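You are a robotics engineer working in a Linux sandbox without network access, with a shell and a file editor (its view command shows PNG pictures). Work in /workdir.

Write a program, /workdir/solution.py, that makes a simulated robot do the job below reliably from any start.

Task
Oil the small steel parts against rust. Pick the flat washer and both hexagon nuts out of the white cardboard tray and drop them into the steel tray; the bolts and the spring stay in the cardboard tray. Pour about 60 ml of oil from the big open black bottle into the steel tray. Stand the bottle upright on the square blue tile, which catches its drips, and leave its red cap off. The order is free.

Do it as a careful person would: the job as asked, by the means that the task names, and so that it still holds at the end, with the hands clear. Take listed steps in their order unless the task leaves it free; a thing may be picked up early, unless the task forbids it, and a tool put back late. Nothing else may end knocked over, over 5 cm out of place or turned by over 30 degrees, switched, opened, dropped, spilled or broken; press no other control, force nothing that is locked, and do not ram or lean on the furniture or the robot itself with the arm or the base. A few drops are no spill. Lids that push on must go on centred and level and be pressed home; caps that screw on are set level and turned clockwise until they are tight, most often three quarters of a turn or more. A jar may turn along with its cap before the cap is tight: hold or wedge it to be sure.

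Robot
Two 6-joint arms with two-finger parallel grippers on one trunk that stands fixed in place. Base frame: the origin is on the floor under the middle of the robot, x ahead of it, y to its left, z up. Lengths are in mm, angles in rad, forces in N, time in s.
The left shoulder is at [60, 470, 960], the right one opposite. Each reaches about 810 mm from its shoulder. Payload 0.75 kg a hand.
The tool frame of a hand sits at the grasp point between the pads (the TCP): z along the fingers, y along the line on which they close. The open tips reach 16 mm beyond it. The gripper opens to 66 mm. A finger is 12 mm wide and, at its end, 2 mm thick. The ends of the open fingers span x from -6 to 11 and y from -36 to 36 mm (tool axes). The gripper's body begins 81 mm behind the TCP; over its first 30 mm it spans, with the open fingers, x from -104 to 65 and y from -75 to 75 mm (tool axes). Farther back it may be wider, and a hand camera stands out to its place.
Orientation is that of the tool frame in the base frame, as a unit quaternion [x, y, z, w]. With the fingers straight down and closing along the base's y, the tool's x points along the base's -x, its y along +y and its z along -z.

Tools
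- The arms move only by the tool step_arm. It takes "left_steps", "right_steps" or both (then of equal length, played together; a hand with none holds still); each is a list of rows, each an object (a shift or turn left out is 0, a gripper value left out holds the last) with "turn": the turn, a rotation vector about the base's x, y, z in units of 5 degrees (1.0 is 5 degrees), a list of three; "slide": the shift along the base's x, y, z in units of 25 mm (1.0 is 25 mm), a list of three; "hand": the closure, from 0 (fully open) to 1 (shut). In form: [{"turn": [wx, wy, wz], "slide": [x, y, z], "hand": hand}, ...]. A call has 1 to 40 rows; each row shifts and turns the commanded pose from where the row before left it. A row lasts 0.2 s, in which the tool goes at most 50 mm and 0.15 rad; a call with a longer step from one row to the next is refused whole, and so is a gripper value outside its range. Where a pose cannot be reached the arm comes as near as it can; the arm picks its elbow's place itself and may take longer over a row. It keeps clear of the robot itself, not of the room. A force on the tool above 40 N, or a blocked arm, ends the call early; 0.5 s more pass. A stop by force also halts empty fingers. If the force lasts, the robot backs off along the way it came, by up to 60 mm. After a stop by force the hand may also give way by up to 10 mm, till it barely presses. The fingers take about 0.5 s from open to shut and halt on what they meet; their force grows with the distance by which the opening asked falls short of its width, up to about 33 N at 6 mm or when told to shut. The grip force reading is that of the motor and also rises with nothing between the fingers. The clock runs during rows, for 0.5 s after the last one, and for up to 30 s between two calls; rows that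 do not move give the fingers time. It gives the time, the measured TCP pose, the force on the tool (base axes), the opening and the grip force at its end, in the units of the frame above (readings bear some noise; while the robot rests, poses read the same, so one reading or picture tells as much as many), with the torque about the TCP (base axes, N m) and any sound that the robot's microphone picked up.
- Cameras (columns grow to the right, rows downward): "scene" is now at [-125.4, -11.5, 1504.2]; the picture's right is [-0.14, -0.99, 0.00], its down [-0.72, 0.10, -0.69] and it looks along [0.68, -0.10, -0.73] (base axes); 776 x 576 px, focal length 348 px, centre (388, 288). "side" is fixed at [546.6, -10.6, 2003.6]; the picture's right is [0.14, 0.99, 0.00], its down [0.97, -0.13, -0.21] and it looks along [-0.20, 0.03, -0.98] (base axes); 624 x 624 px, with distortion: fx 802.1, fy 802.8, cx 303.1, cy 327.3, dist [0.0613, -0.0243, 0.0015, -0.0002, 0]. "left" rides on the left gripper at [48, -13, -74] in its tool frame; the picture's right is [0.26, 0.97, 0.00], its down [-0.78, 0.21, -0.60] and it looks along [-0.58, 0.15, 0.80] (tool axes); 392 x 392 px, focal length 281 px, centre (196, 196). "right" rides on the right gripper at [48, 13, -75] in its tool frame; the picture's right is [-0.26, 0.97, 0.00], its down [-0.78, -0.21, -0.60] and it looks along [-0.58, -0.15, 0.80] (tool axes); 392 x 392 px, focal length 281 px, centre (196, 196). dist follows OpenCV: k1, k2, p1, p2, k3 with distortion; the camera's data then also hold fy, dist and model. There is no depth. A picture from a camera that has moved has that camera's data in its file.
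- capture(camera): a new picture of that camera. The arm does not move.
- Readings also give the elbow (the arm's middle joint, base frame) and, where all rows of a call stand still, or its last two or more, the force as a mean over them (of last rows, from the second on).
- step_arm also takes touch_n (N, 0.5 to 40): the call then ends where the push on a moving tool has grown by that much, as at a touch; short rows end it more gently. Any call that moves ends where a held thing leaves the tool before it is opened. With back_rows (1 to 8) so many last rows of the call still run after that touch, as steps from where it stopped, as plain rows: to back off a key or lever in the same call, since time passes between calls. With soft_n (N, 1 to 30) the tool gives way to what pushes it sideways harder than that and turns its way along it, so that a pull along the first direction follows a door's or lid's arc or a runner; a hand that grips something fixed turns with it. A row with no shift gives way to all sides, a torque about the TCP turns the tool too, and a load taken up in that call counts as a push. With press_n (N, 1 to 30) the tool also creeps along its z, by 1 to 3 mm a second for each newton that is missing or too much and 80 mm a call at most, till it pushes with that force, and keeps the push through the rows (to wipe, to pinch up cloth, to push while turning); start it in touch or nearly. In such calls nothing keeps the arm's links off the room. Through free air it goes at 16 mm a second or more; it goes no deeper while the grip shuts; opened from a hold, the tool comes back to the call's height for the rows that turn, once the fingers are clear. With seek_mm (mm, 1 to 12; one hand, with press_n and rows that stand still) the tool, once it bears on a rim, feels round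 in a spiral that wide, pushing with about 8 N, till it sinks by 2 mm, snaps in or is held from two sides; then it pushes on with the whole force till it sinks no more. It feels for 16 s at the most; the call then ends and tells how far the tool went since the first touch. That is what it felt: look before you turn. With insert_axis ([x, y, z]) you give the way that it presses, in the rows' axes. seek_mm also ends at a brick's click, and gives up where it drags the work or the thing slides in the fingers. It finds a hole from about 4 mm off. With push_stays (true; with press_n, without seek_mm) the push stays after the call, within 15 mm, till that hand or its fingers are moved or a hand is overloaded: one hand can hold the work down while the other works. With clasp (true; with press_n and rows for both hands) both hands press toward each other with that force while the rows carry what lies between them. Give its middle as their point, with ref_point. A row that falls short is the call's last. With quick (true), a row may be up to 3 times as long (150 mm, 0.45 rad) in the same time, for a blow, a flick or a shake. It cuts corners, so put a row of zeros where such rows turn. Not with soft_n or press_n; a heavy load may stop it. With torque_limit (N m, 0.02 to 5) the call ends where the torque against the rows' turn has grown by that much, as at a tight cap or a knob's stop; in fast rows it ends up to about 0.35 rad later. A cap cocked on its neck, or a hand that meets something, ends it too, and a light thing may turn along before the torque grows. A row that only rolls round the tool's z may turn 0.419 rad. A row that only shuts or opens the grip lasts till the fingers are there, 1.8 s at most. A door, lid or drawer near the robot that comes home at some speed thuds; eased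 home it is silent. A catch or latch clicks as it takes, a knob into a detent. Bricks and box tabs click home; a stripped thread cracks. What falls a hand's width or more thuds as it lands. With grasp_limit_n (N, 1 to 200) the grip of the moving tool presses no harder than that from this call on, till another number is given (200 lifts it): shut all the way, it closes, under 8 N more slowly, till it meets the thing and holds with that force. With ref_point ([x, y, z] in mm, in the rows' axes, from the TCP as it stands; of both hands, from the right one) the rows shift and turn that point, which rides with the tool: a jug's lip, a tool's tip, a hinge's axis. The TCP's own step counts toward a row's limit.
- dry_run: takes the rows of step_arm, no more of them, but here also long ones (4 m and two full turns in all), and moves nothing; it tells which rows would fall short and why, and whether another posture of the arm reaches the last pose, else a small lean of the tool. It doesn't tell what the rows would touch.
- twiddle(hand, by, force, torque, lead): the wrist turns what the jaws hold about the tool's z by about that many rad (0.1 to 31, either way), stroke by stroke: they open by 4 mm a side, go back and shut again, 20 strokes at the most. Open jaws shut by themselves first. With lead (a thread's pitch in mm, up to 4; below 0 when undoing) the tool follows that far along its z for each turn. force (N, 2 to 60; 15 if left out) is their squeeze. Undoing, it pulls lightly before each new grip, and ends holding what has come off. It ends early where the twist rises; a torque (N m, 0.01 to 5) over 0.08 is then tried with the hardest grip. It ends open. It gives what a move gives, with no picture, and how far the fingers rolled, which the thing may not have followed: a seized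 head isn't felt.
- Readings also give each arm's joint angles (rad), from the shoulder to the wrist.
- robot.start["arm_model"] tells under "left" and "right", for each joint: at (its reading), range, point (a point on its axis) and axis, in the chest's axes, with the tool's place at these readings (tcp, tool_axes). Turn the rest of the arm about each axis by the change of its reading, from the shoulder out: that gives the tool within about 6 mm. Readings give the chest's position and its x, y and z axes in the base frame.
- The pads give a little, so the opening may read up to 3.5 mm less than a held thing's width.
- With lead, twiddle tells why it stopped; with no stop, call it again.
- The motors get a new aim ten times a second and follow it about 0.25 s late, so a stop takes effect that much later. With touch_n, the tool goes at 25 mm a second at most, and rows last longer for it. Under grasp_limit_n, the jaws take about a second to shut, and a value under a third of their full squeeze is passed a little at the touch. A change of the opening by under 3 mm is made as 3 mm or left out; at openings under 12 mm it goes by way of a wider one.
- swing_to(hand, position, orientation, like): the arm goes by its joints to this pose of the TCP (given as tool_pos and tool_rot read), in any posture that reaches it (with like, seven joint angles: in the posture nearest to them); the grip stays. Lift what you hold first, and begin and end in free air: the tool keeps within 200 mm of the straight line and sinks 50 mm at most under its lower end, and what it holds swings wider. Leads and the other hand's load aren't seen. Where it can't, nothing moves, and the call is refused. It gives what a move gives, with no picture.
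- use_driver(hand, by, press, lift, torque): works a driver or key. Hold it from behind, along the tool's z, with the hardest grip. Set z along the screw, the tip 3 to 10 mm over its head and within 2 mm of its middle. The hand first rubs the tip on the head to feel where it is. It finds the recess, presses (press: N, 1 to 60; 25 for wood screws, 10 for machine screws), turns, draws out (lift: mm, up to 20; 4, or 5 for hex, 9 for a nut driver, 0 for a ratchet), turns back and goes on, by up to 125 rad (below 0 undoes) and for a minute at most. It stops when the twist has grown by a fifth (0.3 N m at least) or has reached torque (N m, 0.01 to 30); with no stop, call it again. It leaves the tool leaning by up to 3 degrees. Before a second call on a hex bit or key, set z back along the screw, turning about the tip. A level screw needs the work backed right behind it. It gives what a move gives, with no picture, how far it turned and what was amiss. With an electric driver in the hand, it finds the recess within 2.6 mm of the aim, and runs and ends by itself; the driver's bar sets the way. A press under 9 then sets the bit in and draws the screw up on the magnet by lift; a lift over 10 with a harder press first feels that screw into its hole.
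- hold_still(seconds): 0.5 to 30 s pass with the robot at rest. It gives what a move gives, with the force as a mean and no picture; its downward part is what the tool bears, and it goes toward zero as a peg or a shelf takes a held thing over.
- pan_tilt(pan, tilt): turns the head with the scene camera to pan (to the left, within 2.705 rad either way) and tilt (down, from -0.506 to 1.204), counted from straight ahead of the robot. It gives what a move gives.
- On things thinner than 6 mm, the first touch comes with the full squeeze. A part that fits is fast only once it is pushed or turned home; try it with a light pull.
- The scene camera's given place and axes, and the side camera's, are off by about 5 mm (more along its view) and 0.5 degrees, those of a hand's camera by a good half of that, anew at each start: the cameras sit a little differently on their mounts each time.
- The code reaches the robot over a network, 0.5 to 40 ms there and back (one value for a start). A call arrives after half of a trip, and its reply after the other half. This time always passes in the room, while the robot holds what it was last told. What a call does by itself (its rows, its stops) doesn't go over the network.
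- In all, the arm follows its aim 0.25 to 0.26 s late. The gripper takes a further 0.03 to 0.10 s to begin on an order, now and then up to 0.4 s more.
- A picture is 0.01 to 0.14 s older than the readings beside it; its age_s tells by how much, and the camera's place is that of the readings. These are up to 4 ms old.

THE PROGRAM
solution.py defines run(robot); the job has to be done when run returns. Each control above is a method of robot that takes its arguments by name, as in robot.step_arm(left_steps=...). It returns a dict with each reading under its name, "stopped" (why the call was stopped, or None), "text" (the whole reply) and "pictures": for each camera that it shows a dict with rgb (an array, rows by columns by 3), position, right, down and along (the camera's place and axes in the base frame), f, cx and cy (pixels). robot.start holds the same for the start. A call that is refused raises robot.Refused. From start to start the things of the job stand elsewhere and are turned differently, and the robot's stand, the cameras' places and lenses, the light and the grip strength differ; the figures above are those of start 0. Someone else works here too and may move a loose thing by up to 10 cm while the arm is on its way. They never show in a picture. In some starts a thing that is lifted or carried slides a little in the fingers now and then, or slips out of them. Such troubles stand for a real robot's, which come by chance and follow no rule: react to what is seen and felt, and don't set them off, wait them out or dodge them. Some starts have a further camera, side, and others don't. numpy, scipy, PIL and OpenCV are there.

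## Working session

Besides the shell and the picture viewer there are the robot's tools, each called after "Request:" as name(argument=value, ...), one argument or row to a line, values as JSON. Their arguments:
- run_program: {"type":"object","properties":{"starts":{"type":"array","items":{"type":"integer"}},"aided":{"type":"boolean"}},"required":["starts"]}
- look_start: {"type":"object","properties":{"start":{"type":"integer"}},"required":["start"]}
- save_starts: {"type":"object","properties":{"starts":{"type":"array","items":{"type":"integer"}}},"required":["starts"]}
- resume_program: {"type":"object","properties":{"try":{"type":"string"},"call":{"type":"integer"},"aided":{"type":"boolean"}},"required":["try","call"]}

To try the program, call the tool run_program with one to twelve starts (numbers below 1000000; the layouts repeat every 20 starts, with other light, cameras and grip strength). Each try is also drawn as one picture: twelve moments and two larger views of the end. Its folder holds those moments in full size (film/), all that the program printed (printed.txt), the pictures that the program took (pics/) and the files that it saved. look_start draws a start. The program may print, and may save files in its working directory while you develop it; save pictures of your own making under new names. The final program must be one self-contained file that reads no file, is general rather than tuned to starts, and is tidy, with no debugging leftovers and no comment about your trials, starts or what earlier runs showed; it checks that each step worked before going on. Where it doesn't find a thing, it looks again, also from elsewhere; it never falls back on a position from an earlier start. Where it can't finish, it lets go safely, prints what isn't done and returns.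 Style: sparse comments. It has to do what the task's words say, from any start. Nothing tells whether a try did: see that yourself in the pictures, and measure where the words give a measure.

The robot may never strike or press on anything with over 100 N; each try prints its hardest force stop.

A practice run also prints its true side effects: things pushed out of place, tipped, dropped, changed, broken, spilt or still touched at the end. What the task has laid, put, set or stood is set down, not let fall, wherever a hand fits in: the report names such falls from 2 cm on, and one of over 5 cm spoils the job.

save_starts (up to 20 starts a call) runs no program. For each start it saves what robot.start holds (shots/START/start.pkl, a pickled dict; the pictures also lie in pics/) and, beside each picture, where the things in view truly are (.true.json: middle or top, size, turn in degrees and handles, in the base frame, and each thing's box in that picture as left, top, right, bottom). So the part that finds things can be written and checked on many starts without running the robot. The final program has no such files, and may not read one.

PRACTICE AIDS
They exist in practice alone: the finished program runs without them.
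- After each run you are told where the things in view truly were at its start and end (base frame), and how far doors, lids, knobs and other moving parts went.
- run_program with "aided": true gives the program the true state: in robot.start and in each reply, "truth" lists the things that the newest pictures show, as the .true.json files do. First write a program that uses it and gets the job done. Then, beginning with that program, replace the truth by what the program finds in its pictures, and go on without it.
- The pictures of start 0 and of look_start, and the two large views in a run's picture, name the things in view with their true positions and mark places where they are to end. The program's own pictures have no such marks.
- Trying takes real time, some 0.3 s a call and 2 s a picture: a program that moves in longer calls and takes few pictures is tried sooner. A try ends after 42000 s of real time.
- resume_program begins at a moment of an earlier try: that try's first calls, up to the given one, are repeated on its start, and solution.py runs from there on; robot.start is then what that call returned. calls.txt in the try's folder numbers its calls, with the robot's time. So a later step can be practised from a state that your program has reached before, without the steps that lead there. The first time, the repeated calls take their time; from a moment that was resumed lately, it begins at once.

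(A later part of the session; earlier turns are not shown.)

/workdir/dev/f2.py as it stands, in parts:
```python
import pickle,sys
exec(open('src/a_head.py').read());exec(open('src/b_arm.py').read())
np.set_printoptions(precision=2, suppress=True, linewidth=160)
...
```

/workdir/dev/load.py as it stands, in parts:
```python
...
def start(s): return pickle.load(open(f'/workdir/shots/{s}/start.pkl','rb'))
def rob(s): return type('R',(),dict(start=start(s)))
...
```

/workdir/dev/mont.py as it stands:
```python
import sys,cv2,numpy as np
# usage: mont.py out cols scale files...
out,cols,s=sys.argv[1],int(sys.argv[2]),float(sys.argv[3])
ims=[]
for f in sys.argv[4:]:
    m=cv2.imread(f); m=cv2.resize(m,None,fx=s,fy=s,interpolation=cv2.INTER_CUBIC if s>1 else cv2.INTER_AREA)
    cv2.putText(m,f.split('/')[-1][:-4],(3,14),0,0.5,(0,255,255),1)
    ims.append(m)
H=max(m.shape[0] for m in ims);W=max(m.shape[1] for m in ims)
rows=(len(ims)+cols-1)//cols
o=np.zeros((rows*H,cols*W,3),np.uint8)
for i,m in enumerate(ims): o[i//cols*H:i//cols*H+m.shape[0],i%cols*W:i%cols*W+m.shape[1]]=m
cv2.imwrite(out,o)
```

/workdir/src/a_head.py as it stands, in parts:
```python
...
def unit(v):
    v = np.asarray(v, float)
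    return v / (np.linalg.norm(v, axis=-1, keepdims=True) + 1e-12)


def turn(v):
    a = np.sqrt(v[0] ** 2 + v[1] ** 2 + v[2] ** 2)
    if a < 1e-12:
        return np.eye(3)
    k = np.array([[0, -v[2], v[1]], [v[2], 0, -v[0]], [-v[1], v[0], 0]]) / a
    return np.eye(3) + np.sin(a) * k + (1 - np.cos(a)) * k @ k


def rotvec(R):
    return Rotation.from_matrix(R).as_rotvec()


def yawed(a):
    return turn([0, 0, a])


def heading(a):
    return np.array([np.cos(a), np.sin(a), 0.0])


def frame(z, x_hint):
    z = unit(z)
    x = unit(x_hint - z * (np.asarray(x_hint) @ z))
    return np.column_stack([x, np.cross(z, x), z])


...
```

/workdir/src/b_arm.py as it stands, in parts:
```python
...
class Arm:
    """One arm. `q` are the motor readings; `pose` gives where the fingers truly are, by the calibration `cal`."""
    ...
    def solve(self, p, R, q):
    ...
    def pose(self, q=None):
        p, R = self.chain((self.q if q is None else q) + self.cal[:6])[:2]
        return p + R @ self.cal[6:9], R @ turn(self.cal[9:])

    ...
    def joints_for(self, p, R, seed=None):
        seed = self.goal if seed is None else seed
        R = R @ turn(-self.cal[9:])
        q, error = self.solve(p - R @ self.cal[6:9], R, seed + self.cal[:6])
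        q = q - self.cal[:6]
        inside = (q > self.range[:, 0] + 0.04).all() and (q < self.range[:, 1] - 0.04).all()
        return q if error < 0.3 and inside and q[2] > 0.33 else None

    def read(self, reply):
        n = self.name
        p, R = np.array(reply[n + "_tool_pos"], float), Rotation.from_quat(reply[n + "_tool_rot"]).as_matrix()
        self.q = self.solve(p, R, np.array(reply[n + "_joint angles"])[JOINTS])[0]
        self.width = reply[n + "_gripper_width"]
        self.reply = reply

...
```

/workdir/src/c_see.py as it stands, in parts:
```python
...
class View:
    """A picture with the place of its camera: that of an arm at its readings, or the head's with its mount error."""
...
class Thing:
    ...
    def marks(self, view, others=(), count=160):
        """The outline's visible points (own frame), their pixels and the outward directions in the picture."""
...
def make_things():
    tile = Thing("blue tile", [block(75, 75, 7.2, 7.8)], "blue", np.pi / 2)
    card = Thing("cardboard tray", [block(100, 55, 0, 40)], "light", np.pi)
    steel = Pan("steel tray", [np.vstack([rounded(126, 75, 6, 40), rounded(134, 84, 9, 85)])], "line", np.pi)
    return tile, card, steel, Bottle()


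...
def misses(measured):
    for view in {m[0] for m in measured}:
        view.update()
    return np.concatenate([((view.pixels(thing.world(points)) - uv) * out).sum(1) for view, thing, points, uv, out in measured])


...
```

```bash
cd /workdir && cat src/c_see.py
```

```text
# ---------------------------------------------------------------- seeing

TIP = np.array([3.6, 0.0, 16.0])          # middle of the fingertips' ends in the tool frame


def finger(depth, opening, side):
    """The four edges of a finger at these distances from its end: 4 x n x 3, tool frame."""
    d = np.asarray(depth, float)
    front, back, z = 8.7 + 0.204 * d, -1.4 - 0.317 * d, TIP[2] - d
    inner, outer = opening / 2 + 0.078 * d, opening / 2 + np.minimum(1.55 + 0.368 * d, 24)
    edges = [(front + 0.015 * d, outer), (front, inner), (back, inner), (back, outer)]
    return np.array([np.column_stack([x, side * y, z]) for x, y in edges])


class View:
    """A picture with the place of its camera: that of an arm at its readings, or the head's with its mount error."""

    def __init__(self, picture, arm=None, error=None):
        self.rgb = np.asarray(picture["rgb"], np.float32)
        self.f, self.centre = picture["f"], np.array([picture["cx"], picture["cy"]]) - 0.5
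        self.arm, self.error, self.nudge = arm, error, np.zeros(6)
        self.size = np.array(self.rgb.shape[1::-1])
        if arm:
            self.q, self.opening = arm.q.copy(), arm.width
        else:
            self.given = np.array(picture["position"], float), picture_axes(picture)
        self.free = self.unhidden()
        self.update()

    def update(self):
        eye, axes = self.arm.camera(self.q) if self.arm else self.given
        shift = self.nudge if self.arm else self.nudge + self.error
        self.eye, self.axes = eye + shift[:3] @ axes, turn(shift[3:]) @ axes

    def pixels(self, points):
        q = (points - self.eye) @ self.axes.T
        return np.where(q[..., 2:] > 5, q[..., :2] / np.maximum(q[..., 2:], 5) * self.f + self.centre, -1e4)

    def ground(self, uv, z):
        rays = np.concatenate([(uv - self.centre) / self.f, np.ones_like(uv[..., :1])], -1) @ self.axes
        return self.eye + rays * (z - self.eye[2]) / np.minimum(rays[..., 2:], -1e-3)

    def unhidden(self):
        """Mask of the picture without its border and the fingers."""
        mask = np.zeros(self.rgb.shape[:2], np.uint8)
        mask[3:-3, 3:-3] = 1
        for side in (-1, 1) if self.arm else ():
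            q = (finger(np.arange(0, 90, 5), self.opening, side).reshape(-1, 3) - self.arm.mount) @ self.arm.mount_axes.T
            q = q[q[:, 2] > 4]
            hull = cv2.convexHull(np.int32(q[:, :2] / q[:, 2:] * self.f + self.centre))
            cv2.fillConvexPoly(mask, hull, 0)
            cv2.polylines(mask, [hull], True, 0, 12)
        return mask

    def shade(self, kind):
        r, g, b = np.moveaxis(self.rgb, 2, 0)
        if kind == "blue":
            return 1.5 * np.maximum(b - r, 0) / (b + 30)
        grey = np.log((r + g + b) / 3 + 12)
        return grey if kind == "light" else -grey


def sample(image, uv, outside=0):
    return map_coordinates(image, [uv[..., 1], uv[..., 0]], order=1, cval=outside, output=np.float32)


def rounded(a, b, r, z, n=4):
    angles = [(k + np.arange(n + 1) / max(n, 1)) * np.pi / 2 for k in range(4)]
    signs = [(1, 1), (-1, 1), (-1, -1), (1, -1)]
    return np.array([[i * (a - r) + r * np.cos(t), j * (b - r) + r * np.sin(t), z]
                     for ts, (i, j) in zip(angles, signs) for t in ts])


def block(a, b, low, high):
    return np.vstack([rounded(a, b, 0, low, 0), rounded(a, b, 0, high, 0)])


class Thing:
    """A thing made of convex parts; `place` is its x, y and yaw, `foot` the height of its frame."""

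    def __init__(self, name, parts, shade, period, foot=BENCH):
        self.name, self.parts, self.shade, self.period, self.foot = name, parts, shade, period, foot
        self.faces = [np.unique(ConvexHull(part).equations.round(4), axis=0) for part in parts]
        self.place = np.zeros(3)

    @property
    def at(self):
        return np.array([self.place[0], self.place[1], self.foot])

    def world(self, points):
        return np.asarray(points, float) @ yawed(self.place[2]).T + self.at

    def own(self, points):
        return (points - self.at) @ yawed(self.place[2])

    def covers(self, eye, points, part, reach=1.0):
        """Whether the sight lines to the points (own frame) cross that part."""
        normal, offset = self.faces[part][:, :3], self.faces[part][:, 3] - 2.5
        start, slope = normal @ eye + offset, (points - eye) @ normal.T
        t = -start / np.where(np.abs(slope) < 1e-9, 1e-9, slope)
        return np.where(slope < 0, t, 0).max(1) < np.minimum(np.where(slope >= 0, t, 9).min(1), reach)

    def outline(self, eye, count):
        """Points of the outline seen from eye (own frame), with the outward directions there."""
        eye, rings = self.own(eye), []
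        for part in self.parts:
            q = (part - eye) @ frame(part.mean(0) - eye, [0.3, 0.9, 0.2])
            flat = np.float32(q[:, :2] / np.maximum(q[:, 2:], 1))
            order = cv2.convexHull(flat, returnPoints=False)[:, 0]
            order = np.r_[order, order[0]]
            rings.append((part[order], np.r_[0, np.linalg.norm(np.diff(flat[order], axis=0), axis=1).cumsum()]))
        step, found = sum(ring[1][-1] for ring in rings) / count, []
        for k, (ring, length) in enumerate(rings):
            s = np.arange(step / 2, length[-1], step)
            i = np.searchsorted(length, s) - 1
            edge = ring[i + 1] - ring[i]
            points = ring[i] + edge * ((s - length[i]) / (length[i + 1] - length[i]))[:, None]
            out = unit(np.cross(edge, points - eye))
            out *= np.sign(((points - self.parts[k].mean(0)) * out).sum(1))[:, None]
            keep = np.ones(len(s), bool)
            for other in set(range(len(rings))) - {k}:
                keep &= ~self.covers(eye, points, other, 9)
            found.append((points[keep], out[keep]))
        return [np.vstack(a) for a in zip(*found)]

    def marks(self, view, others=(), count=160):
        """The outline's visible points (own frame), their pixels and the outward directions in the picture."""
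        points, out = self.outline(view.eye, count)
        world = self.world(points)
        uv, out = view.pixels(world), unit((out @ yawed(self.place[2]).T @ view.axes.T)[:, :2])
        keep = sample(view.free, uv) > 0.9
        for other in others:
            for part in range(len(other.parts)) if other is not self else ():
                keep &= ~other.covers(other.own(view.eye), other.own(world), part)
        return points[keep], uv[keep], out[keep]

    def prepare(self, view, gap):
        return np.where(view.free, cv2.GaussianBlur(view.shade(self.shade), (0, 0), gap / 2), np.nan), None

    def contrast(self, image, uv, out, gap):
        inner, outer = sample(image, uv - gap * out, np.nan), sample(image, uv + gap * out, np.nan)
        return np.nan_to_num(0.45 * np.tanh(np.maximum(inner - outer, -0.15) / 0.45))


class Pan(Thing):
    """An open tray that shows by the bright line of its rim, which is the second half of its corners."""

    def outline(self, eye, count):
        rim = self.parts[0][len(self.parts[0]) // 2:]
        rim = np.vstack([rim, rim[:1]])
        length = np.r_[0, np.linalg.norm(np.diff(rim, axis=0), axis=1).cumsum()]
        s = (np.arange(count) + 0.5) / count * length[-1]
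        i = np.searchsorted(length, s) - 1
        points = np.column_stack([np.interp(s, length, c) for c in rim.T])
        return points, unit(np.cross(rim[i + 1] - rim[i], points - self.own(eye)))

    core = np.array([[x, y, 44] for x in np.linspace(-85, 85, 6) for y in np.linspace(-54, 54, 4)])

    def prepare(self, view, gap):
        """The lines in the picture, and what is unlike a plain grey floor."""
        grey = view.shade("light")
        fine, wide = (cv2.GaussianBlur(grey, (0, 0), s) for s in (0.7, 2))
        lines = cv2.dilate(np.clip(4 * (fine - wide), -0.05, 0.4), np.ones((2 * int(gap / 1.3) + 1,) * 2))
        rough = np.minimum(2 * np.hypot(cv2.Sobel(wide, -1, 1, 0), cv2.Sobel(wide, -1, 0, 1)) / 3, 0.3)
        colour = np.ptp(view.rgb, axis=2) / (view.rgb.max(2) + 20)
        bright = np.abs(wide - np.median(grey)) - 0.3
        return lines * view.free, (rough + np.clip(np.maximum(colour - 0.2, bright), 0, 0.4)) * view.free

    def contrast(self, image, uv, out, gap):
        return sample(image, uv)


LIP, NECK = 209.5, 16.4


class Bottle(Thing):
    """The oil bottle: dark but for its label, with a black mouth."""

    core = np.array([[x, y, LIP] for x, y in ((0, 0), (7, 0), (-7, 0), (0, 7), (0, -7))] + [[0, 0, z] for z in (30, 60, 90)])

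    def __init__(self):
        rings = [(50, 23, 12, 0), (58, 25.3, 16, 5), (58, 25.3, 16, 142.5), (53, 24.7, 15, 152.5), (27.5, 19.3, 13, 183.5), (18, 18, 17, 191)]
        body = np.vstack([rounded(*ring) for ring in rings] + [block(16, 28, 8, 140)])
        neck = np.vstack([rounded(NECK, NECK, NECK, z, 6) for z in (190, LIP)])
        super().__init__("oil bottle", [body, neck], "dark", np.pi)

    def prepare(self, view, gap):
        grey = view.rgb.mean(2)
        ratio = grey / np.median(grey)
        odd = np.where(ratio > 2.2, 0.5, np.clip((ratio - 0.25) / 0.65, 0, 1)) * 0.25 - 0.15
        return super().prepare(view, gap)[0], None if view.arm else odd

    def contrast(self, image, uv, out, gap):
        step = np.nan_to_num(sample(image, uv - gap * out, np.nan) - sample(image, uv + gap * out, np.nan))
        return np.where(step < -0.45, 0.1, 0.3 * np.tanh(np.maximum(step, -0.1) / 0.3))


def make_things():
    tile = Thing("blue tile", [block(75, 75, 7.2, 7.8)], "blue", np.pi / 2)
    card = Thing("cardboard tray", [block(100, 55, 0, 40)], "light", np.pi)
    steel = Pan("steel tray", [np.vstack([rounded(126, 75, 6, 40), rounded(134, 84, 9, 85)])], "line", np.pi)
    return tile, card, steel, Bottle()


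def search(thing, views, middle, span, step, yaws, others=()):
    """Tries the thing's outline on a grid of places, leaves it at the best and returns the contrast there."""
    line = np.arange(-span, span + 0.1, step)
    shifts = np.stack(np.meshgrid(line, line, [0]), -1).reshape(-1, 3)
    scores, counts = np.zeros((2, len(yaws), len(shifts)))
    for view in views:
        gap = max(0.6 * step * view.f / np.linalg.norm(np.r_[middle[:2], thing.foot + 50] - view.eye), 1.2)
        image, odd = thing.prepare(view, gap)
        for i, yaw in enumerate(yaws):
            thing.place[:] = middle[0], middle[1], yaw
            points, _, out = thing.marks(view, others, 72)
            scores[i] += thing.contrast(image, view.pixels(thing.world(points) + shifts[:, None]), out, gap).sum(1)
            if odd is not None:
                scores[i] -= sample(odd, view.pixels(thing.world(thing.core) + shifts[:, None])).mean(1) * len(points)
            counts[i] += len(points)
    scores /= np.maximum(counts, 40)
    i, k = np.unravel_index(scores.argmax(), scores.shape)
    thing.place[:] = middle[0] + shifts[k, 0], middle[1] + shifts[k, 1], yaws[i]
    return scores[i, k]


def sharpen(thing, views, span, others=()):
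    """Searches round the thing's place on finer and finer grids."""
    turns = thing.period / 2 if span > 20 else 0.2
    while span > 2:
        score = search(thing, views, thing.place.copy(), span, span / 4, thing.place[2] + np.linspace(-turns, turns, 11), others)
        span, turns = span / 2.5, turns / 3
    return score


def find(thing, view, others=()):
    """Searches the part of the bench where the thing can be worked on, in a picture of the head."""
    found = []
    for x in (330, 450, 570):
        for y in (-60, 60, 180, 300) if "tray" in thing.name else (-330, -210, -90, 30):
            score = search(thing, [view], (x, y), 60, 7.5, np.arange(0, thing.period, 0.13), others)
            found.append((score, *thing.place))
    best = []
    for _, *place in sorted(found, reverse=True)[:4]:
        thing.place[:] = place
        best.append((sharpen(thing, [view], 14, others), *thing.place))
    score, *thing.place[:] = max(best)
    return score


def edges(view, thing, others, reach):
    """Measures where the outline's points truly lie in the picture, within reach pixels."""
    points, uv, out = thing.marks(view, others)
    s = np.arange(-reach - 2, reach + 2.01, 0.25)
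    channel = {"blue": view.rgb[..., 2], "light": view.rgb[..., 1], "dark": -view.rgb.mean(2)}[thing.shade]
    along = out[:, ::-1] * [1, -1]
    profile = sum(map_coordinates(channel, np.moveaxis((uv + k * along)[:, None] + s[:, None] * out[:, None], 2, 0)[::-1],
                                  order=1, mode="nearest") for k in (-1.5, 0, 1.5)) / 3
    slope = -4 * gaussian_filter1d(profile, 3, axis=1, order=1)[:, 8:-8]
    k = slope.argmax(1)
    keep = (slope.max(1) > (1.5 if thing.shade == "dark" else 6)) & (k > 0) & (k < slope.shape[1] - 1)
    return view, thing, points[keep], (uv + s[k + 8, None] * out)[keep], out[keep]


def misses(measured):
    for view in {m[0] for m in measured}:
        view.update()
    return np.concatenate([((view.pixels(thing.world(points)) - uv) * out).sum(1) for view, thing, points, uv, out in measured])


def adjust(errors, unknowns, scale):
    """Robust least squares over arrays that are changed in place; unknowns are (array, expected value, spread)."""
    expected, spread = (np.concatenate([np.broadcast_to(u[k], u[0].shape) for u in unknowns]) for k in (1, 2))
    ends = np.cumsum([len(u[0]) for u in unknowns])[:-1]

    def cost(x):
        for u, part in zip(unknowns, np.split(expected + x * spread, ends)):
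            u[0][:] = part
        e = errors()
        return np.r_[np.sign(e) * scale * np.sqrt(np.log1p((e / scale) ** 2)) / 1.5, x]

    x = (np.concatenate([u[0] for u in unknowns]) - expected) / spread
    cost(least_squares(cost, x, method="lm", diff_step=1e-6, xtol=1e-4, ftol=1e-4).x)


def fit(views, things, others, unknowns, reaches):
    """Lays the things' outlines on the pictures' edges; returns the share of each outline that is met."""
    for reach in reaches:
        measured = [edges(view, thing, others, reach) for view in views for thing in things]
        adjust(lambda: misses(measured), unknowns, max(reach / 5, 0.6))
    met = np.array([(np.abs(misses([m])) < 1).sum() for m in measured])
    return (met / [max(len(thing.marks(view, others)[0]), 25) for view in views for thing in things]).reshape(len(views), -1)


def aim_view(view, things, others):
    """Finds by how much an uncalibrated hand camera is turned and shifted."""
    line = np.radians(np.arange(-12, 12.1, 0.75))
    turns = np.stack(np.meshgrid(line, line, np.radians(np.arange(-8, 8.1, 2))), -1).reshape(-1, 3)
    axes, score = Rotation.from_rotvec(turns).as_matrix() @ view.axes, 0
    for thing in things:
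        image = thing.prepare(view, 5)[0]
        points, _, out = thing.marks(view, others, 80)
        q = np.einsum("kij,nj->kni", axes, thing.world(points) - view.eye)
        score = score + thing.contrast(image, q[..., :2] / np.maximum(q[..., 2:], 1) * view.f + view.centre, out, 5).sum(1)
    view.nudge[3:] = turns[score.argmax()]
    view.update()
    fit([view], things, others, [(view.nudge, 0, [30, 30, 30, 0.2, 0.2, 0.2])], (14, 9, 5, 3))


def fit_mount(arm, views):
    """Places the hand's camera by the edges of the fingers in its pictures."""
    greys = [view.shade("light") for view in views]
    edge = np.median([np.hypot(cv2.Sobel(g, -1, 1, 0), cv2.Sobel(g, -1, 0, 1)) for g in greys], 0)
    view, t, lines = views[0], np.linspace(0.12, 0.88, 8)[:, None], []
    for side in (-1, 1):
        f = finger([0, 50, 70], view.opening, side)
        notch = np.array([[2.8, 1.5, -2.7], [10.4, 4.2, -37.7], [-13.5, 5.4, -52.7]])
        notch = (notch + [0, view.opening / 2, 0]) * [1, side, 1]
        lines += [f[0, :2], f[1, :2], f[2, ::2], f[1:3, 0], notch[:2], notch[::2]]
    points = np.vstack([a + t * (b - a) for a, b in lines])
    along = np.repeat([unit(b - a) for a, b in lines], len(t), 0)

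    def pixels(p, x):
        q = (p - arm.mount - x[..., None, :3]) @ (turn(x.reshape(-1, 6)[0, 3:]) @ arm.mount_axes).T
        return q[..., :2] / q[..., 2:] * view.f + view.centre

    line = np.arange(-9.6, 9.7, 0.6)
    grid = np.stack(np.meshgrid(line, line, line, 0, 0, 0), -1).reshape(-1, 6)
    x = grid[np.nanmean(sample(cv2.GaussianBlur(np.minimum(edge, 0.8), (0, 0), 1.5), pixels(points, grid), np.nan), 1).argmax()]
    for reach in (4, 3, 2):
        uv, s = pixels(points, x), np.arange(-reach, reach + 0.01, 0.25)
        tangent = unit(pixels(points + along, x) - uv)
        out = tangent[:, ::-1] * [1, -1]
        profile = sum(sample(edge, (uv + k * tangent)[:, None] + s[:, None] * out[:, None]) for k in range(-2, 3)) / 5
        profile = gaussian_filter1d(profile, 2.5, axis=1)
        keep, seen = profile.max(1) > 0.2, uv + s[profile.argmax(1), None] * out
        adjust(lambda: 4 * ((pixels(points, x) - seen) * out).sum(1)[keep], [(x, 0, [3, 3, 3, 0.005, 0.005, 0.005])], 2)
    arm.mount, arm.mount_axes = arm.mount + x[:3], turn(x[3:]) @ arm.mount_axes


def calibrate(arms, views, head, guides, others):
    """Fits the arms' joint offsets, the head camera's error and the guides' places to all views at once."""
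    unknowns = [(arm.cal, 0, [0.02, 0.015, 0.015, 0.05, 0.03, 0.05, 1.5, 1.5, 1.5, 0.003, 0.003, 0.003]) for arm in arms]
    unknowns += [(head.error, 0, [3, 3, 5, 0.007, 0.007, 0.007])] + [(g.place, g.place.copy(), [30, 30, 0.2]) for g in guides]
    measured = [edges(view, guide, others, 3) for view in views + [head] for guide in guides]
    for view in views:
        view.nudge[:] = 0
    for scale in (30, 3):
        adjust(lambda: misses(measured), unknowns, scale)
    return fit(views + [head], guides, others, unknowns, (5, 3, 2))
```

```bash
cd /workdir && cat dev/dbg.py dev/load.py dev/t1.py dev/t3.py dev/e5.py dev/fake.py
```

```text
import pickle
np.set_printoptions(precision=1, suppress=True, linewidth=160)
LOG=[];OUT=open('out.txt','w',buffering=1)
def say(*a): print(*a,file=OUT)
def truth(r,name):
    return [t for t in r['truth'] if name in t['name']][0]
def note(a,tag):
    (p,R),(g,Q)=a.pose(),a.pose(a.goal);L=a.reply
    say(f"{tag:8s} t={L['clock']:.1f} {a.name[0]} p={p} err={p-g} {np.degrees(rotvec(R@Q.T))} F={np.array(L[a.name+'_force'])} w={a.width} q={np.round(a.q,2).tolist()} {L['stopped'] or ''}")
def cap(robot,c,tag='',arms=()):
    r=robot.capture(camera=c); LOG.append((tag,c,r,[(a.name,a.q.copy(),a.width,a.reply['clock']) for a in arms])); return r
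def save(): pickle.dump(LOG,open('log.pkl','wb'))
def look_pose(a,C,T,roll=0):
    C=np.array(C,float); d=unit(np.array(T,float)-C)
    R=turn(d*roll)@frame(d,[0,0,-1])@frame(a.mount_axes[2],[1,0,0]).T
    return C-R@a.mount,R
def down(deg): return frame([0,0,-1],heading(np.radians(deg)))
import pickle,sys,json,glob,time,os
for _f in sorted(glob.glob('/workdir/src/[a-e]_*.py')): exec(compile(open(_f).read(),_f,'exec'))
np.set_printoptions(precision=2, suppress=True, linewidth=200)
def start(s): return pickle.load(open(f'/workdir/shots/{s}/start.pkl','rb'))
def rob(s): return type('R',(),dict(start=start(s)))
def true(s,name):
    for f in glob.glob(f'/workdir/shots/{s%20}/pics/*.true.json'):
        for t in json.load(open(f))['things']:
            if name in t['name']: return np.array([*t['centre'][:2],np.radians(t['yaw'])])
TN={'blue tile':'wall tile','cardboard tray':'cardboard parts','steel tray':'steel parts','oil bottle':'motor oil'}
def OFF(s): return np.array([50,50,0] if s%20==0 else [0,50,0] if s%20 in(4,5,9) else [0,0,0])
def perr(th,s):
    t=true(s,TN[th.name])
    if 'tray' in th.name: t=np.array([330,80,np.radians(-84)] if 'card' in th.name else [490,80,0.])+OFF(s)
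    e=th.place-t;e[2]=np.degrees(wrap(e[2],th.period));return e
def draw(v,things,others=(),s=1):
    m=cv2.resize(np.uint8(255*(v.rgb[...,::-1]/255)**.7),None,fx=s,fy=s,interpolation=cv2.INTER_CUBIC)
    for t in things:
        for u in t.marks(v,others,90)[1]: cv2.circle(m,tuple(np.int32((u+.5)*s)),1,(0,255,255),-1)
    return m
def mont(ims,cols,f='/workdir/v/m.png'):
    ims=list(ims);ims+=[ims[0]*0]*(-len(ims)%cols);cv2.imwrite(f,np.vstack([np.hstack(ims[k:k+cols]) for k in range(0,len(ims),cols)]))
exec(open('/workdir/dev/load.py').read())
for s in map(int,sys.argv[1:]):
    v=View(start(s)['pictures']['scene'],error=np.zeros(6));T=make_things();t0=time.time();o=f'{s:3d} '
    for th in T:
        sc=find(th,v);e=perr(th,s)
        if th is T[0]: e0=e*[1,1,0]
        if th not in T[:2]: o+=f'| {th.name[:5]} {sc:.2f} {(e-e0).round(0)} '
    print(o)
exec(open('/workdir/dev/load.py').read())
def views_of(s,arm):
    log=pickle.load(open(f'/workdir/runs/005_start{s}/log.pkl','rb'));V=[]
    for (ta,L),(tb,C) in zip(log,log[1:]):
        if tb.startswith('cap') and arm.name in C['pictures']:
            arm.read(L);V.append(View(C['pictures'][arm.name],arm))
    return V
if __name__=='__main__':
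  for s in map(int,sys.argv[1:]):
    R=rob(s);head=View(R.start['pictures']['scene'],error=np.zeros(6));T=make_things()
    for th in T: find(th,head)
    G=T[:2];P0=[g.place.copy() for g in G];arms=[Arm(R,h) for h in('right','left')];ALL=[]
    for a in arms:
        V=views_of(s,a);t0=time.time();m0=a.mount.copy();fit_mount(a,V[:6]);print(a.name,'mount',a.mount-[48,13*np.sign(m0[1]),-74],time.time()-t0)
        for v in V:
            v.free=v.unhidden();v.update();aim_view(v,G,T)
        print(time.time()-t0);ALL+=V
    t0=time.time();met=calibrate(arms,ALL,head,G,T);print(met.T,time.time()-t0)
    for a in arms: print(a.name,np.degrees(a.cal[:6]),a.cal[6:9],np.degrees(a.cal[9:]))
    print(head.error[:3],np.degrees(head.error[3:]),[perr(g,s) for g in G]);sharpen(T[2],[head],14);print(perr(T[2],s))
    for a in arms: a.robot=None
    pickle.dump((arms,ALL,head,T),open(f'/workdir/dev/full{s}.pkl','wb'))
def pour_pose(lip,al,psi,phi,th,zg=112):
    RB=yawed(psi)@turn([0,th,0])@yawed(-phi)
    o=lip-RB@(np.array([0,0,223])+17*heading(phi))
    Rt=frame([np.cos(al),0,-np.sin(al)],[0,0,-1])
    return o+RB@[-6,0,zg],RB@Rt
def run(robot):
    r=Arm(robot,'right');l=Arm(robot,'left')
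    r.cal=np.r_[np.radians([2.02,0.67,-0.69,-5.78,0.24,-1.65]),-4.64,4.67,2.17,np.radians([-0.28,0.17,0.12])]
    l.cal=np.r_[np.radians([-0.14,-0.24,0.51,1.93,-1.98,-3.44]),2.53,2.19,-6.2,np.radians([0.23,0.47,0.12])]
    try:
        b=truth(robot.start,'motor oil');c=np.array(b['centre']);c[2]=910
        yaw=np.radians(41);al=np.radians(35)
        p,R=look_pose(l,[330,190,1190],[600,0,954])
        h=np.array([0,-0.45,1.33,0,2.05,0]);l.play(l.swing(h)+l.swing(h+[1,0,0,0,0,0],h));l.play(l.line(p,R),rest=1);note(l,'watch')
        cap(robot,'left','w',[l,r])
        Rt=yawed(yaw)@frame([np.cos(al),0,-np.sin(al)],[0,0,-1])
        g=c+yawed(yaw)@[-6,0,112]
        pre=g-heading(yaw)*90
        r.play(r.line(pre+[0,0,110],Rt));note(r,'above')
        r.play(r.line(pre,Rt),rest=1);note(r,'pre');r.settle();note(r,'pre2')
        cap(robot,'right','pre',[l,r])
        r.play(r.line(g,Rt,10),rest=1);note(r,'in');r.settle();note(r,'in2')
        cap(robot,'right','in',[l,r])
        r.grip(0);note(r,'grip')
        t=cap(robot,'scene','grip',[l,r]);say(truth(t,'motor oil'))
        r.load=6
        r.play(r.line(g+[0,0,90],Rt,10),rest=1);note(r,'lift');r.settle();note(r,'lift2')
        t=cap(robot,'scene','lift',[l,r]);say(truth(t,'motor oil'))
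        psi=np.radians(135);phi=np.radians(90)
        lip=np.array([450,65,1115.])
        for th,lp in ((0,[470,-110,1230]),(20,[470,-40,1200]),(40,[455,30,1150]),(50,lip)):
            r.play(r.line(*pour_pose(np.array(lp,float),al,psi,phi,np.radians(th)),15),rest=1);note(r,'t%d'%th)
        for th in [54,70,80,85]+list(range(88,124,2)):
            lip[2]=np.interp(th,[50,90,110],[1140,1070,1040])
            r.play(r.line(*pour_pose(lip,al,psi,phi,np.radians(th)),6),rest=1);note(r,'t%d'%th)
            t=cap(robot,'left','t%d'%th,[l,r])
            if th%6==0: t=cap(robot,'scene','t%d'%th,[l,r]);say(truth(t,'motor oil'),truth(t,'steel parts'))
        r.play(r.line(*pour_pose(np.array([450,65,1090.]),al,psi,phi,np.radians(80)),15),rest=1);note(r,'back')
        cap(robot,'left','back',[l,r]);cap(robot,'scene','back',[l,r]);cap(robot,'side','back',[l,r])
    finally: save()
# kinematic stand-in for the robot, to catch crashes before a real try
import pickle,sys,os,json,glob,numpy as np
from scipy.spatial.transform import Rotation
class Fake:
    class Refused(Exception): pass
    def __init__(s,n,Arm):
        s.start=pickle.load(open(f'/workdir/shots/{n}/start.pkl','rb'));T={}
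        for f in glob.glob(f'/workdir/shots/{n}/pics/*.true.json'):
            for t in json.load(open(f))['things']: T[(t['name'],tuple(t['centre']))]=t
        s.start['truth']=list(T.values());s.st=dict(s.start);s.n=0;s.trace=[]
        s.A={h:Arm(s,h) for h in('left','right')};s.cmd={h:list(a.chain(a.aim)[:2]) for h,a in s.A.items()};s.q={h:a.aim.copy() for h,a in s.A.items()}
    def step_arm(s,**k):
        s.n+=1;s.st=dict(s.st);s.st['stopped']=None;s.st['text']=''
        for h in s.A:
            a=s.A[h];rows=k.get(h+'_steps',[])
            for r in rows:
                p,R=s.cmd[h];s.cmd[h]=[p+25*np.array(r.get('slide',[0,0,0])),Rotation.from_rotvec(np.radians(5*np.array(r.get('turn',[0,0,0.])))).as_matrix()@R]
                s.q[h]=a.solve(*s.cmd[h],s.q[h])[0];s.trace.append((s.n,h,s.q[h].copy()));s.st['clock']+=.2
                if 'hand' in r: s.st[h+'_gripper_width']=66*(1-r['hand'])
            if rows:
                q=s.q[h]-np.array([0,-.012,-.006,0,0,0]);p,R=a.chain(q)[:2]
                s.st[h+'_tool_pos']=p.tolist();s.st[h+'_tool_rot']=Rotation.from_matrix(R).as_quat().tolist();s.st[h+'_joint angles']=np.insert(q,2,0).tolist()
        s.st['clock']+=.5
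        return s.st
    def hold_still(s,**k): return s.st
    def pan_tilt(s,**k): return s.st
    def capture(s,camera): return {'pictures':{camera:s.start['pictures'].get(camera)},'truth':s.start['truth']}
if __name__=='__main__':
    os.chdir('/tmp');g={};exec(open('/workdir/solution.py').read(),g)
    r=Fake(int(sys.argv[1]),g['Arm']);g['run'](r);print(r.n,'calls',r.st['clock']);os.system('cut -c1-200 /tmp/out.txt | tail -%s'%(sys.argv[2] if len(sys.argv)>2 else 5))
```

View /workdir/start0/pics/000_scene.png

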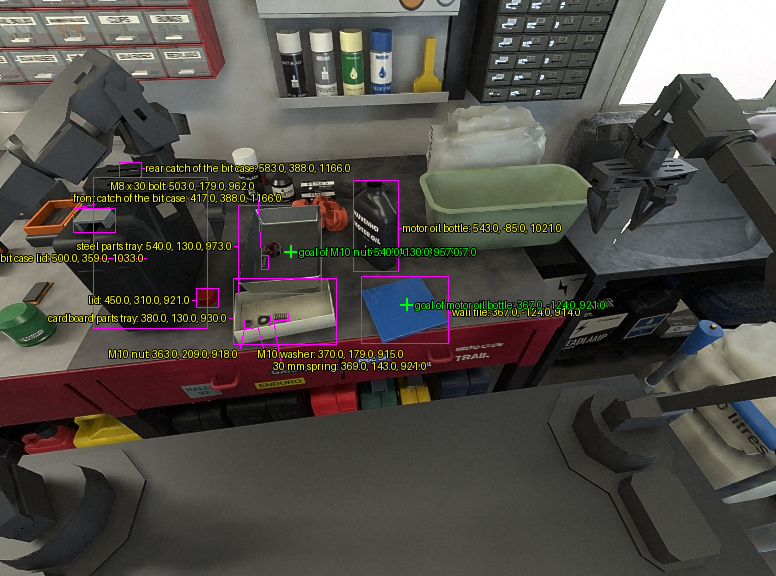

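```bash
cd /workdir && cat dev/e4.py; ls runs/002_start1 runs/002_start1/pics | head -60; cat shots/1/pics/*scene*.true.json | python3 -c "
import json,sys
for t in json.load(sys.stdin)['things']: print({k:v for k,v in t.items() if k!='box'})"; nproc
```

```text
def run(robot):
    x=X(robot); rng=np.random.default_rng(1)
    try:
        tile=np.array(truth(robot,'wall tile')['centre']); tr=np.array(truth(robot,'steel parts tray')['centre'])
        card=tr+[-160,0,-40]
        for h in('right','left'):
            K=Kin(robot.start,h); q=K.at.copy(); home=q.copy()
            if h=='left':
                q1,_=K.ik(np.array([190,290,1200.]),down(135),q); x.step(h,jrows(K,q,q1),'mid'); q=q1
            n=0
            while n<22:
                if h=='right':
                    T=tile*0.7+card*0.3+rng.normal(0,20,3)*[1,1,0]; C=rng.uniform([120,-380,1130],[380,-20,1300])
                else:
                    T=card+[0,-30,0]+rng.normal(0,20,3)*[1,1,0]; C=rng.uniform([120,-50,1130],[330,280,1300])
                p,R=look_pose(h,C,T,rng.uniform(-2,2))
                Tn=C+(T-C); R=rv(R[:,1]*-0.2)@R; p=C-R@CAMP[h]
                q1,e=K.ik(p,R,q)
                if e>0.1 or q1[4]<0.35 or abs(q1[3])>1.2 or abs(q1[5])>2.3 or q1[2]<0.3: continue
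                ok=True
                for t in np.linspace(0,1,15):
                    pp,RR=K.fk(q+(q1-q)*t)
                    pts=pp+np.array([[a,b,c] for a in(-104,65) for b in(-75,75) for c in(-81,-140)]+[[0,36,16],[0,-36,16]])@RR.T
                    if pts[:,2].min()<1040: ok=False
                    if ((pts[:,0]>tr[0]-200)&(pts[:,1]>tr[1]+190)&(pts[:,2]<1240)).any(): ok=False
                    if ((pts[:,0]>450)&(pts[:,2]<1170)).any(): ok=False
                    if pts[:,0].min()<30: ok=False
                if not ok: continue
                x.step(h,jrows(K,q,q1)+[{}]*2,f'p{n}'); q=q1; n+=1
                print(np.round(q1-np.array(x.last[h+'_joint angles'])[J6],3)*1000,q1)
                x.cap(h)
            if h=='right': x.step(h,jrows(K,q,home),'home')
    finally:
        x.save()
runs/002_start1:
calls.txt
film
film.png
log.pkl
pics
printed.txt
solution.py

runs/002_start1/pics:
000_left.json
000_left.png
000_right.json
000_right.png
000_scene.json
000_scene.png
000_side.json
000_side.png
009_left.json
009_left.png
010_left.json
010_left.png
012_left.json
012_left.png
014_left.json
014_left.png
034_left.json
034_left.png
036_left.json
036_left.png
038_left.json
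038_left.png
040_left.json
040_left.png
041_scene.json
041_scene.png
{'name': 'M10 washer', 'centre': [320.0, 129.0, 915.0], 'size': [28.0, 28.0, 2.0], 'yaw': -83.0, 'tilt': 0, 'foot_top_z': [914.0, 916.0]}
{'name': 'steel parts tray', 'centre': [490.0, 80.0, 973.0], 'size': [270.0, 170.0, 45.0], 'yaw': 180.0, 'tilt': 0, 'foot_top_z': [950.0, 996.0]}
{'name': 'M10 nut', 'centre': [297.0, 51.0, 918.0], 'size': [19.0, 16.0, 8.0], 'yaw': -85.0, 'tilt': 0, 'foot_top_z': [914.0, 922.0]}
{'name': 'M10 nut', 'centre': [313.0, 159.0, 918.0], 'size': [19.0, 16.0, 8.0], 'yaw': -86.0, 'tilt': 0, 'foot_top_z': [914.0, 922.0]}
{'name': 'motor oil bottle', 'centre': [500.0, -184.0, 1021.0], 'size': [117.0, 58.0, 223.0], 'yaw': 161.0, 'tilt': 0, 'foot_top_z': [910.0, 1133.0]}
{'name': 'wall tile', 'centre': [332.0, -167.0, 914.0], 'size': [150.0, 150.0, 8.0], 'yaw': 168.0, 'tilt': 0, 'foot_top_z': [910.0, 918.0]}
{'name': 'front catch of the bit case', 'centre': [367.0, 338.0, 1166.0], 'handles': [[367.0, 321.0, 1168.0]], 'moves': 'turns', 'axis': [-1.0, 0.0, 0.0], 'pivot': [367.0, 364.0, 1158.0], 'now': -0.0, 'shut_open': [0.0, 80.0]}
{'name': 'bit case', 'centre': [450.0, 374.0, 1052.0], 'size': [62.0, 260.0, 284.0], 'yaw': -90.0, 'tilt': 0, 'foot_top_z': [910.0, 1194.0], 'handles': [[450.0, 359.0, 1184.0]]}
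{'name': 'oil filter', 'centre': [350.0, 590.0, 945.0], 'size': [68.0, 68.0, 70.0], 'yaw': -180.0, 'tilt': 0, 'foot_top_z': [910.0, 980.0]}
{'name': 'bit case lid', 'centre': [450.0, 309.0, 1033.0], 'handles': [[450.0, 305.0, 1150.0]], 'moves': 'turns', 'axis': [1.0, 0.0, 0.0], 'pivot': [450.0, 295.0, 912.0], 'now': -0.0, 'shut_open': [0.0, 88.0]}
{'name': 'rear catch of the bit case', 'centre': [533.0, 338.0, 1166.0], 'handles': [[533.0, 321.0, 1168.0]], 'moves': 'turns', 'axis': [-1.0, 0.0, 0.0], 'pivot': [533.0, 364.0, 1158.0], 'now': -0.0, 'shut_open': [0.0, 80.0]}
{'name': 'planter trough', 'centre': [548.0, -470.0, 985.0], 'size': [400.0, 170.0, 150.0], 'yaw': -90.0, 'tilt': 0, 'foot_top_z': [910.0, 1060.0]}
{'name': 'threadlock bottle', 'centre': [350.0, 700.0, 945.0], 'size': [31.0, 31.0, 70.0], 'yaw': -180.0, 'tilt': 0, 'foot_top_z': [910.0, 980.0]}
{'name': 'lid', 'centre': [400.0, 260.0, 921.0], 'size': [40.0, 40.0, 22.0], 'yaw': -180.0, 'tilt': 0, 'foot_top_z': [910.0, 932.0]}
{'name': 'brake pad', 'centre': [470.0, 647.0, 915.0], 'size': [80.0, 34.0, 11.0], 'yaw': -180.0, 'tilt': 0, 'foot_top_z': [910.0, 921.0]}
{'name': 'M8 x 40 bolt', 'centre': [287.0, 143.0, 921.0], 'size': [45.0, 13.0, 15.0], 'yaw': -80.0, 'tilt': 0, 'foot_top_z': [914.0, 929.0]}
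2
```

```bash
cd /workdir && python3 dev/mont.py v/m.png 2 1.6 runs/002_start1/pics/034_left.png runs/002_start1/pics/036_left.png runs/002_start1/pics/038_left.png runs/002_start1/pics/040_left.png; cat runs/002_start1/pics/03[468]_left.json runs/002_start1/pics/040_left.json | tr -d '\n ' | cut -c1-1500
```

```text
{"position":[296.5,150.0,1093.7],"right":[0.9678,0.2517,0.0008],"down":[0.2011,-0.775,0.5991],"along":[0.1515,-0.5796,-0.8007],"f":281.3,"cx":196.0,"cy":196.0,"age_s":0.019}{"position":[296.2,149.6,1092.1],"right":[0.968,0.251,0.0054],"down":[0.1977,-0.7759,0.599],"along":[0.1546,-0.5788,-0.8007],"f":281.3,"cx":196.0,"cy":196.0,"age_s":0.023}{"position":[296.1,149.7,1092.2],"right":[0.968,0.251,0.0049],"down":[0.1983,-0.7768,0.5977],"along":[0.1539,-0.5777,-0.8017],"f":281.3,"cx":196.0,"cy":196.0,"age_s":0.018}{"position":[296.0,149.8,1092.6],"right":[0.968,0.251,0.006],"down":[0.1972,-0.775,0.6004],"along":[0.1554,-0.58,-0.7997],"f":281.3,"cx":196.0,"cy":196.0,"age_s":0.023}
```

View /workdir/v/m.png

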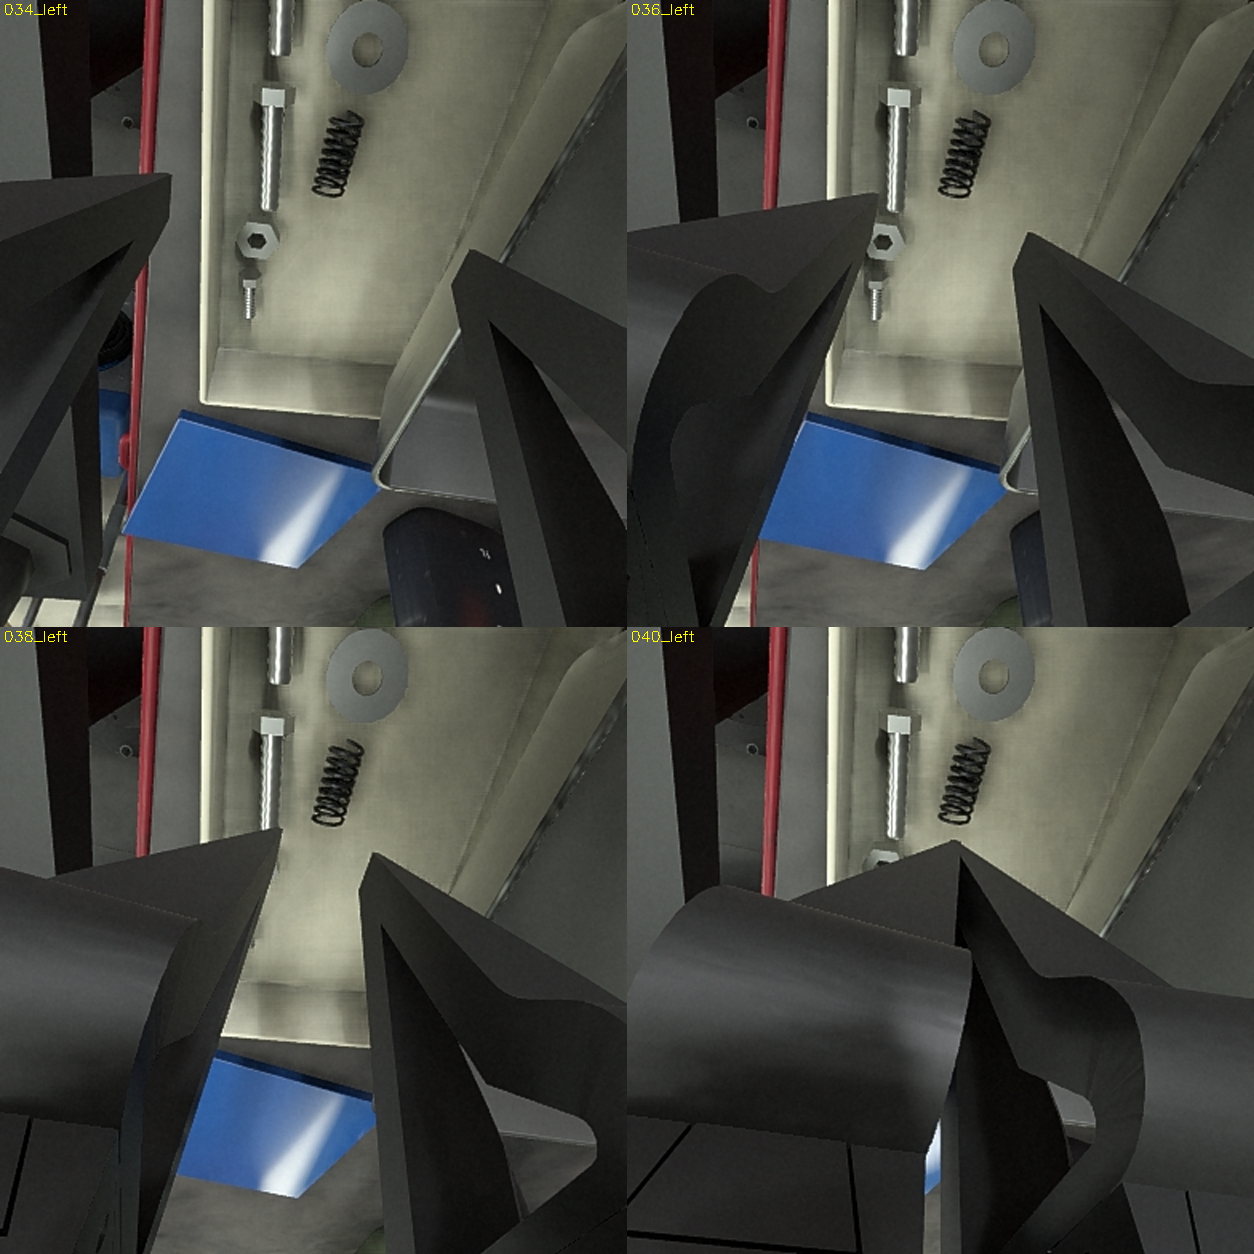

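```bash
cd /workdir && python3 - <<'E'
s=open('src/b_arm.py').read()
s=s.replace('''    def read(self, reply):''','''    def looking(self, eye, target, facing):
        """The pose with the camera at eye and the target above the fingers in its picture; the tool's x points to facing."""
        sight = unit(self.mount_axes[2] + [0.17, 0, 0.1])
        R = frame(np.subtract(target, eye), heading(facing)) @ frame(sight, [1, 0, 0]).T
        return eye - R @ self.mount, R

    def read(self, reply):''')
open('src/b_arm.py','w').write(s)
E
cat > dev/p1.py <<'E'
exec(open('/workdir/dev/load.py').read())
rng=np.random.default_rng(int(sys.argv[2]))
name=sys.argv[1];a=Arm(rob(1),name);T=make_things();tile,card=T[:2]
LAY=[((332,-167,.3),(330,80)),((310,-260,.9),(330,80)),((367,-124,.1),(380,130))]
SP=np.r_[0.02,0.015,0.015,0.05,0.03,0.05,1.5,1.5,1.5,.003,.003,.003, 4,4,.01,4,4,.01]
home=np.array([.8,-.45,1.33,0,2.05,0])
HP=np.array([[x,y,z] for x in(-104,65) for y in(-75,75) for z in(-81,-140)]+[[0,36,16],[0,-36,16]])
def setlay(k): tile.place[:]=LAY[k][0];card.place[:]=*LAY[k][1],np.radians(-84)
def safe(q):
    p,R=a.pose(q);P=p+HP@R.T;c=card.place
    return P[:,2].min()>1055 and not((P[:,0]>c[0]-50)&(P[:,1]>c[1]+160)&(P[:,2]<1250)).any() and not((P[:,0]>370)&(P[:,2]<1180)&(P[:,1]<40)).any() and P[:,0].min()>50
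def qof(c):
    anchor=(card if name=='left' else tile).at;tg=anchor+0.25*((tile if name=='left' else card).at-anchor)*(0.5 if name=='left' else 1)
    p,R=a.looking(anchor+c[:3],tg,np.radians(c[3]))
    rad=np.arctan2(*(anchor-a.shoulder)[1::-1])
    q=a.joints_for(p,R,home+[0,0,0,0,-.6,0])
    if q is None or q[4]<.45 or abs(q[3])>1.1 or abs(q[5])>2.2 or not safe(q): return None
    return q
pic=rob(1).start['pictures'][name]
def info(q):
    a.q=q;v=View(pic,a);M=[]
    for g in(tile,card):
        pts,uv,out=g.marks(v,[],40);M.append((v,g,pts,uv,out))
    J=[]
    for arr in(a.cal,tile.place,card.place):
        for i in range(len(arr)):
            arr[i]+=1e-4;J.append(misses(M)/1e-4);arr[i]-=1e-4
    J=np.array(J).T*SP;N=[]
    for i in range(6):
        v.nudge[i]=1e-4;N.append(misses(M)/1e-4*(.3 if i<3 else .001));v.nudge[i]=0
    N=np.array(N).T
    return J.T@np.linalg.solve(np.eye(len(J))*1.0+N@N.T,J)
def work():
    W=[]
    if name=='left':
        for dy in(-50,60):
            for f in(180,130,90): W.append((card.at+[-20,dy,25],frame([0,0,-1],heading(np.radians(f))),card,150))
    else:
        Rt=frame([np.cos(.6),0,-np.sin(.6)],[0,0,-1])
        W=[(np.array([550,-130,1110.]),yawed(.6)@Rt,tile,100),(tile.at+[0,0,200],yawed(1.5)@Rt,tile,150),(tile.at+[0,0,200],yawed(0)@Rt,tile,150),(tile.at+[0,0,120],yawed(0.2)@Rt,tile,150),(card.at+[190,-85,175],yawed(2.36)@turn([0,1.6,0])@yawed(-1.57)@Rt,card,100)]
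    G=[]
    for p,R,ref,w in W:
        q=a.joints_for(p,R,home+[0,0,0,0,-.6,0])
        if q is None: continue
        def f():
            pp,RR=a.pose(q);return np.r_[(pp-ref.at)*[.5,.5,1],w*rotvec(RR@R.T)]
        f0=f();J=[]
        for arr in(a.cal,tile.place,card.place):
            for i in range(len(arr)):
                arr[i]+=1e-4;J.append((f()-f0)/1e-4);arr[i]-=1e-4
        G.append(np.array(J).T*SP)
    return np.vstack(G)
C=[];I=[]
while len(C)<160:
    c=np.round(rng.uniform([-200,-150,220,80],[20,200,390,330])/10)*10;Q=[]
    for k in range(3):
        setlay(k);q=qof(c)
        if q is None: break
        Q.append(q)
    if len(Q)<3: continue
    ii=[]
    for k in range(3): setlay(k);ii.append(info(Q[k]))
    C.append((c,Q));I.append(ii)
I=np.array(I);G=[]
for k in range(3): setlay(k);G.append(work())
def cost(S): return np.sqrt(np.mean([np.trace(G[k]@np.linalg.solve(np.eye(18)+I[S,k].sum(0),G[k].T))/len(G[k]) for k in range(3)]))
for n in(4,5,6):
    S=list(range(n))
    for it in range(4):
        for j in range(n): S[j]=min(range(len(C)),key=lambda i:cost(S[:j]+[i]+S[j+1:]))
    print(n,cost(S))
    for i in sorted(S,key=lambda i:C[i][1][0][5]): print('  ',C[i][0],C[i][1][0])
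print(cost(list(range(22))))
E
(timeout 500 python3 dev/p1.py left 0 > /tmp/l.txt 2>&1 &) ; timeout 500 python3 dev/p1.py right 0; sleep 5; cat /tmp/l.txt
```

```text
4 0.5290285146459581
   [-90. -30. 250. 300.] [ 1.21  0.    1.55 -0.4   1.57 -0.79]
   [-180. -150.  270.  180.] [ 0.36 -0.73  2.18  0.76  1.33  0.32]
   [-10. -20. 370. 160.] [0.54 0.2  0.98 0.64 1.9  1.11]
   [-150.  160.  250.  140.] [ 1.3   0.26  1.14 -0.28  1.59  1.97]
5 0.4890536464568492
   [-90. -30. 250. 300.] [ 1.21  0.    1.55 -0.4   1.57 -0.79]
   [-100. -150.  230.  250.] [ 0.66 -0.38  1.91  0.27  1.36 -0.64]
   [-180. -150.  270.  180.] [ 0.36 -0.73  2.18  0.76  1.33  0.32]
   [-10. -20. 370. 160.] [0.54 0.2  0.98 0.64 1.9  1.11]
   [-150.  160.  250.  140.] [ 1.3   0.26  1.14 -0.28  1.59  1.97]
6 0.45938482237371714
   [-90. -30. 250. 300.] [ 1.21  0.    1.55 -0.4   1.57 -0.79]
   [-100. -150.  230.  250.] [ 0.66 -0.38  1.91  0.27  1.36 -0.64]
   [-140. -150.  270.  140.] [ 0.16 -0.67  2.28  1.02  1.32  0.53]
   [-180.  -50.  290.  170.] [ 0.93 -0.51  1.92  0.26  1.16  1.07]
   [-10. -20. 370. 160.] [0.54 0.2  0.98 0.64 1.9  1.11]
   [-150.  160.  250.  140.] [ 1.3   0.26  1.14 -0.28  1.59  1.97]
0.4037606462563304
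4 0.40748738579210175
   [-10. 110. 250. 100.] [ 0.79  0.28  1.12  0.24  1.79 -0.57]
   [-190.    0.  260.  100.] [ 1.45  0.44  0.9  -0.47  2.03 -0.03]
   [-10.  40. 270. 190.] [0.68 0.29 1.18 0.6  1.62 0.88]
   [-200.  140.  300.  190.] [ 0.98 -0.6   2.    0.32  1.04  1.09]
5 0.38223090489735523
   [-10. 110. 250. 100.] [ 0.79  0.28  1.12  0.24  1.79 -0.57]
   [-170.  190.  230.  110.] [ 1.17 -0.46  1.97 -0.14  1.23 -0.14]
   [-190.    0.  260.  100.] [ 1.45  0.44  0.9  -0.47  2.03 -0.03]
   [-10.  40. 270. 190.] [0.68 0.29 1.18 0.6  1.62 0.88]
   [-200.  140.  300.  190.] [ 0.98 -0.6   2.    0.32  1.04  1.09]
6 0.36117515248087406
   [-10. 100. 250. 110.] [ 0.77  0.33  1.06  0.31  1.83 -0.39]
   [-10. 100. 250. 110.] [ 0.77  0.33  1.06  0.31  1.83 -0.39]
   [-190.    0.  260.  100.] [ 1.45  0.44  0.9  -0.47  2.03 -0.03]
   [-190.  140.  240.  110.] [ 1.36 -0.27  1.78 -0.32  1.39  0.07]
   [-200.  140.  300.  190.] [ 0.98 -0.6   2.    0.32  1.04  1.09]
   [   0. -100.  260.  240.] [0.97 0.72 0.38 0.17 1.92 2.11]
0.33201493474232313
```

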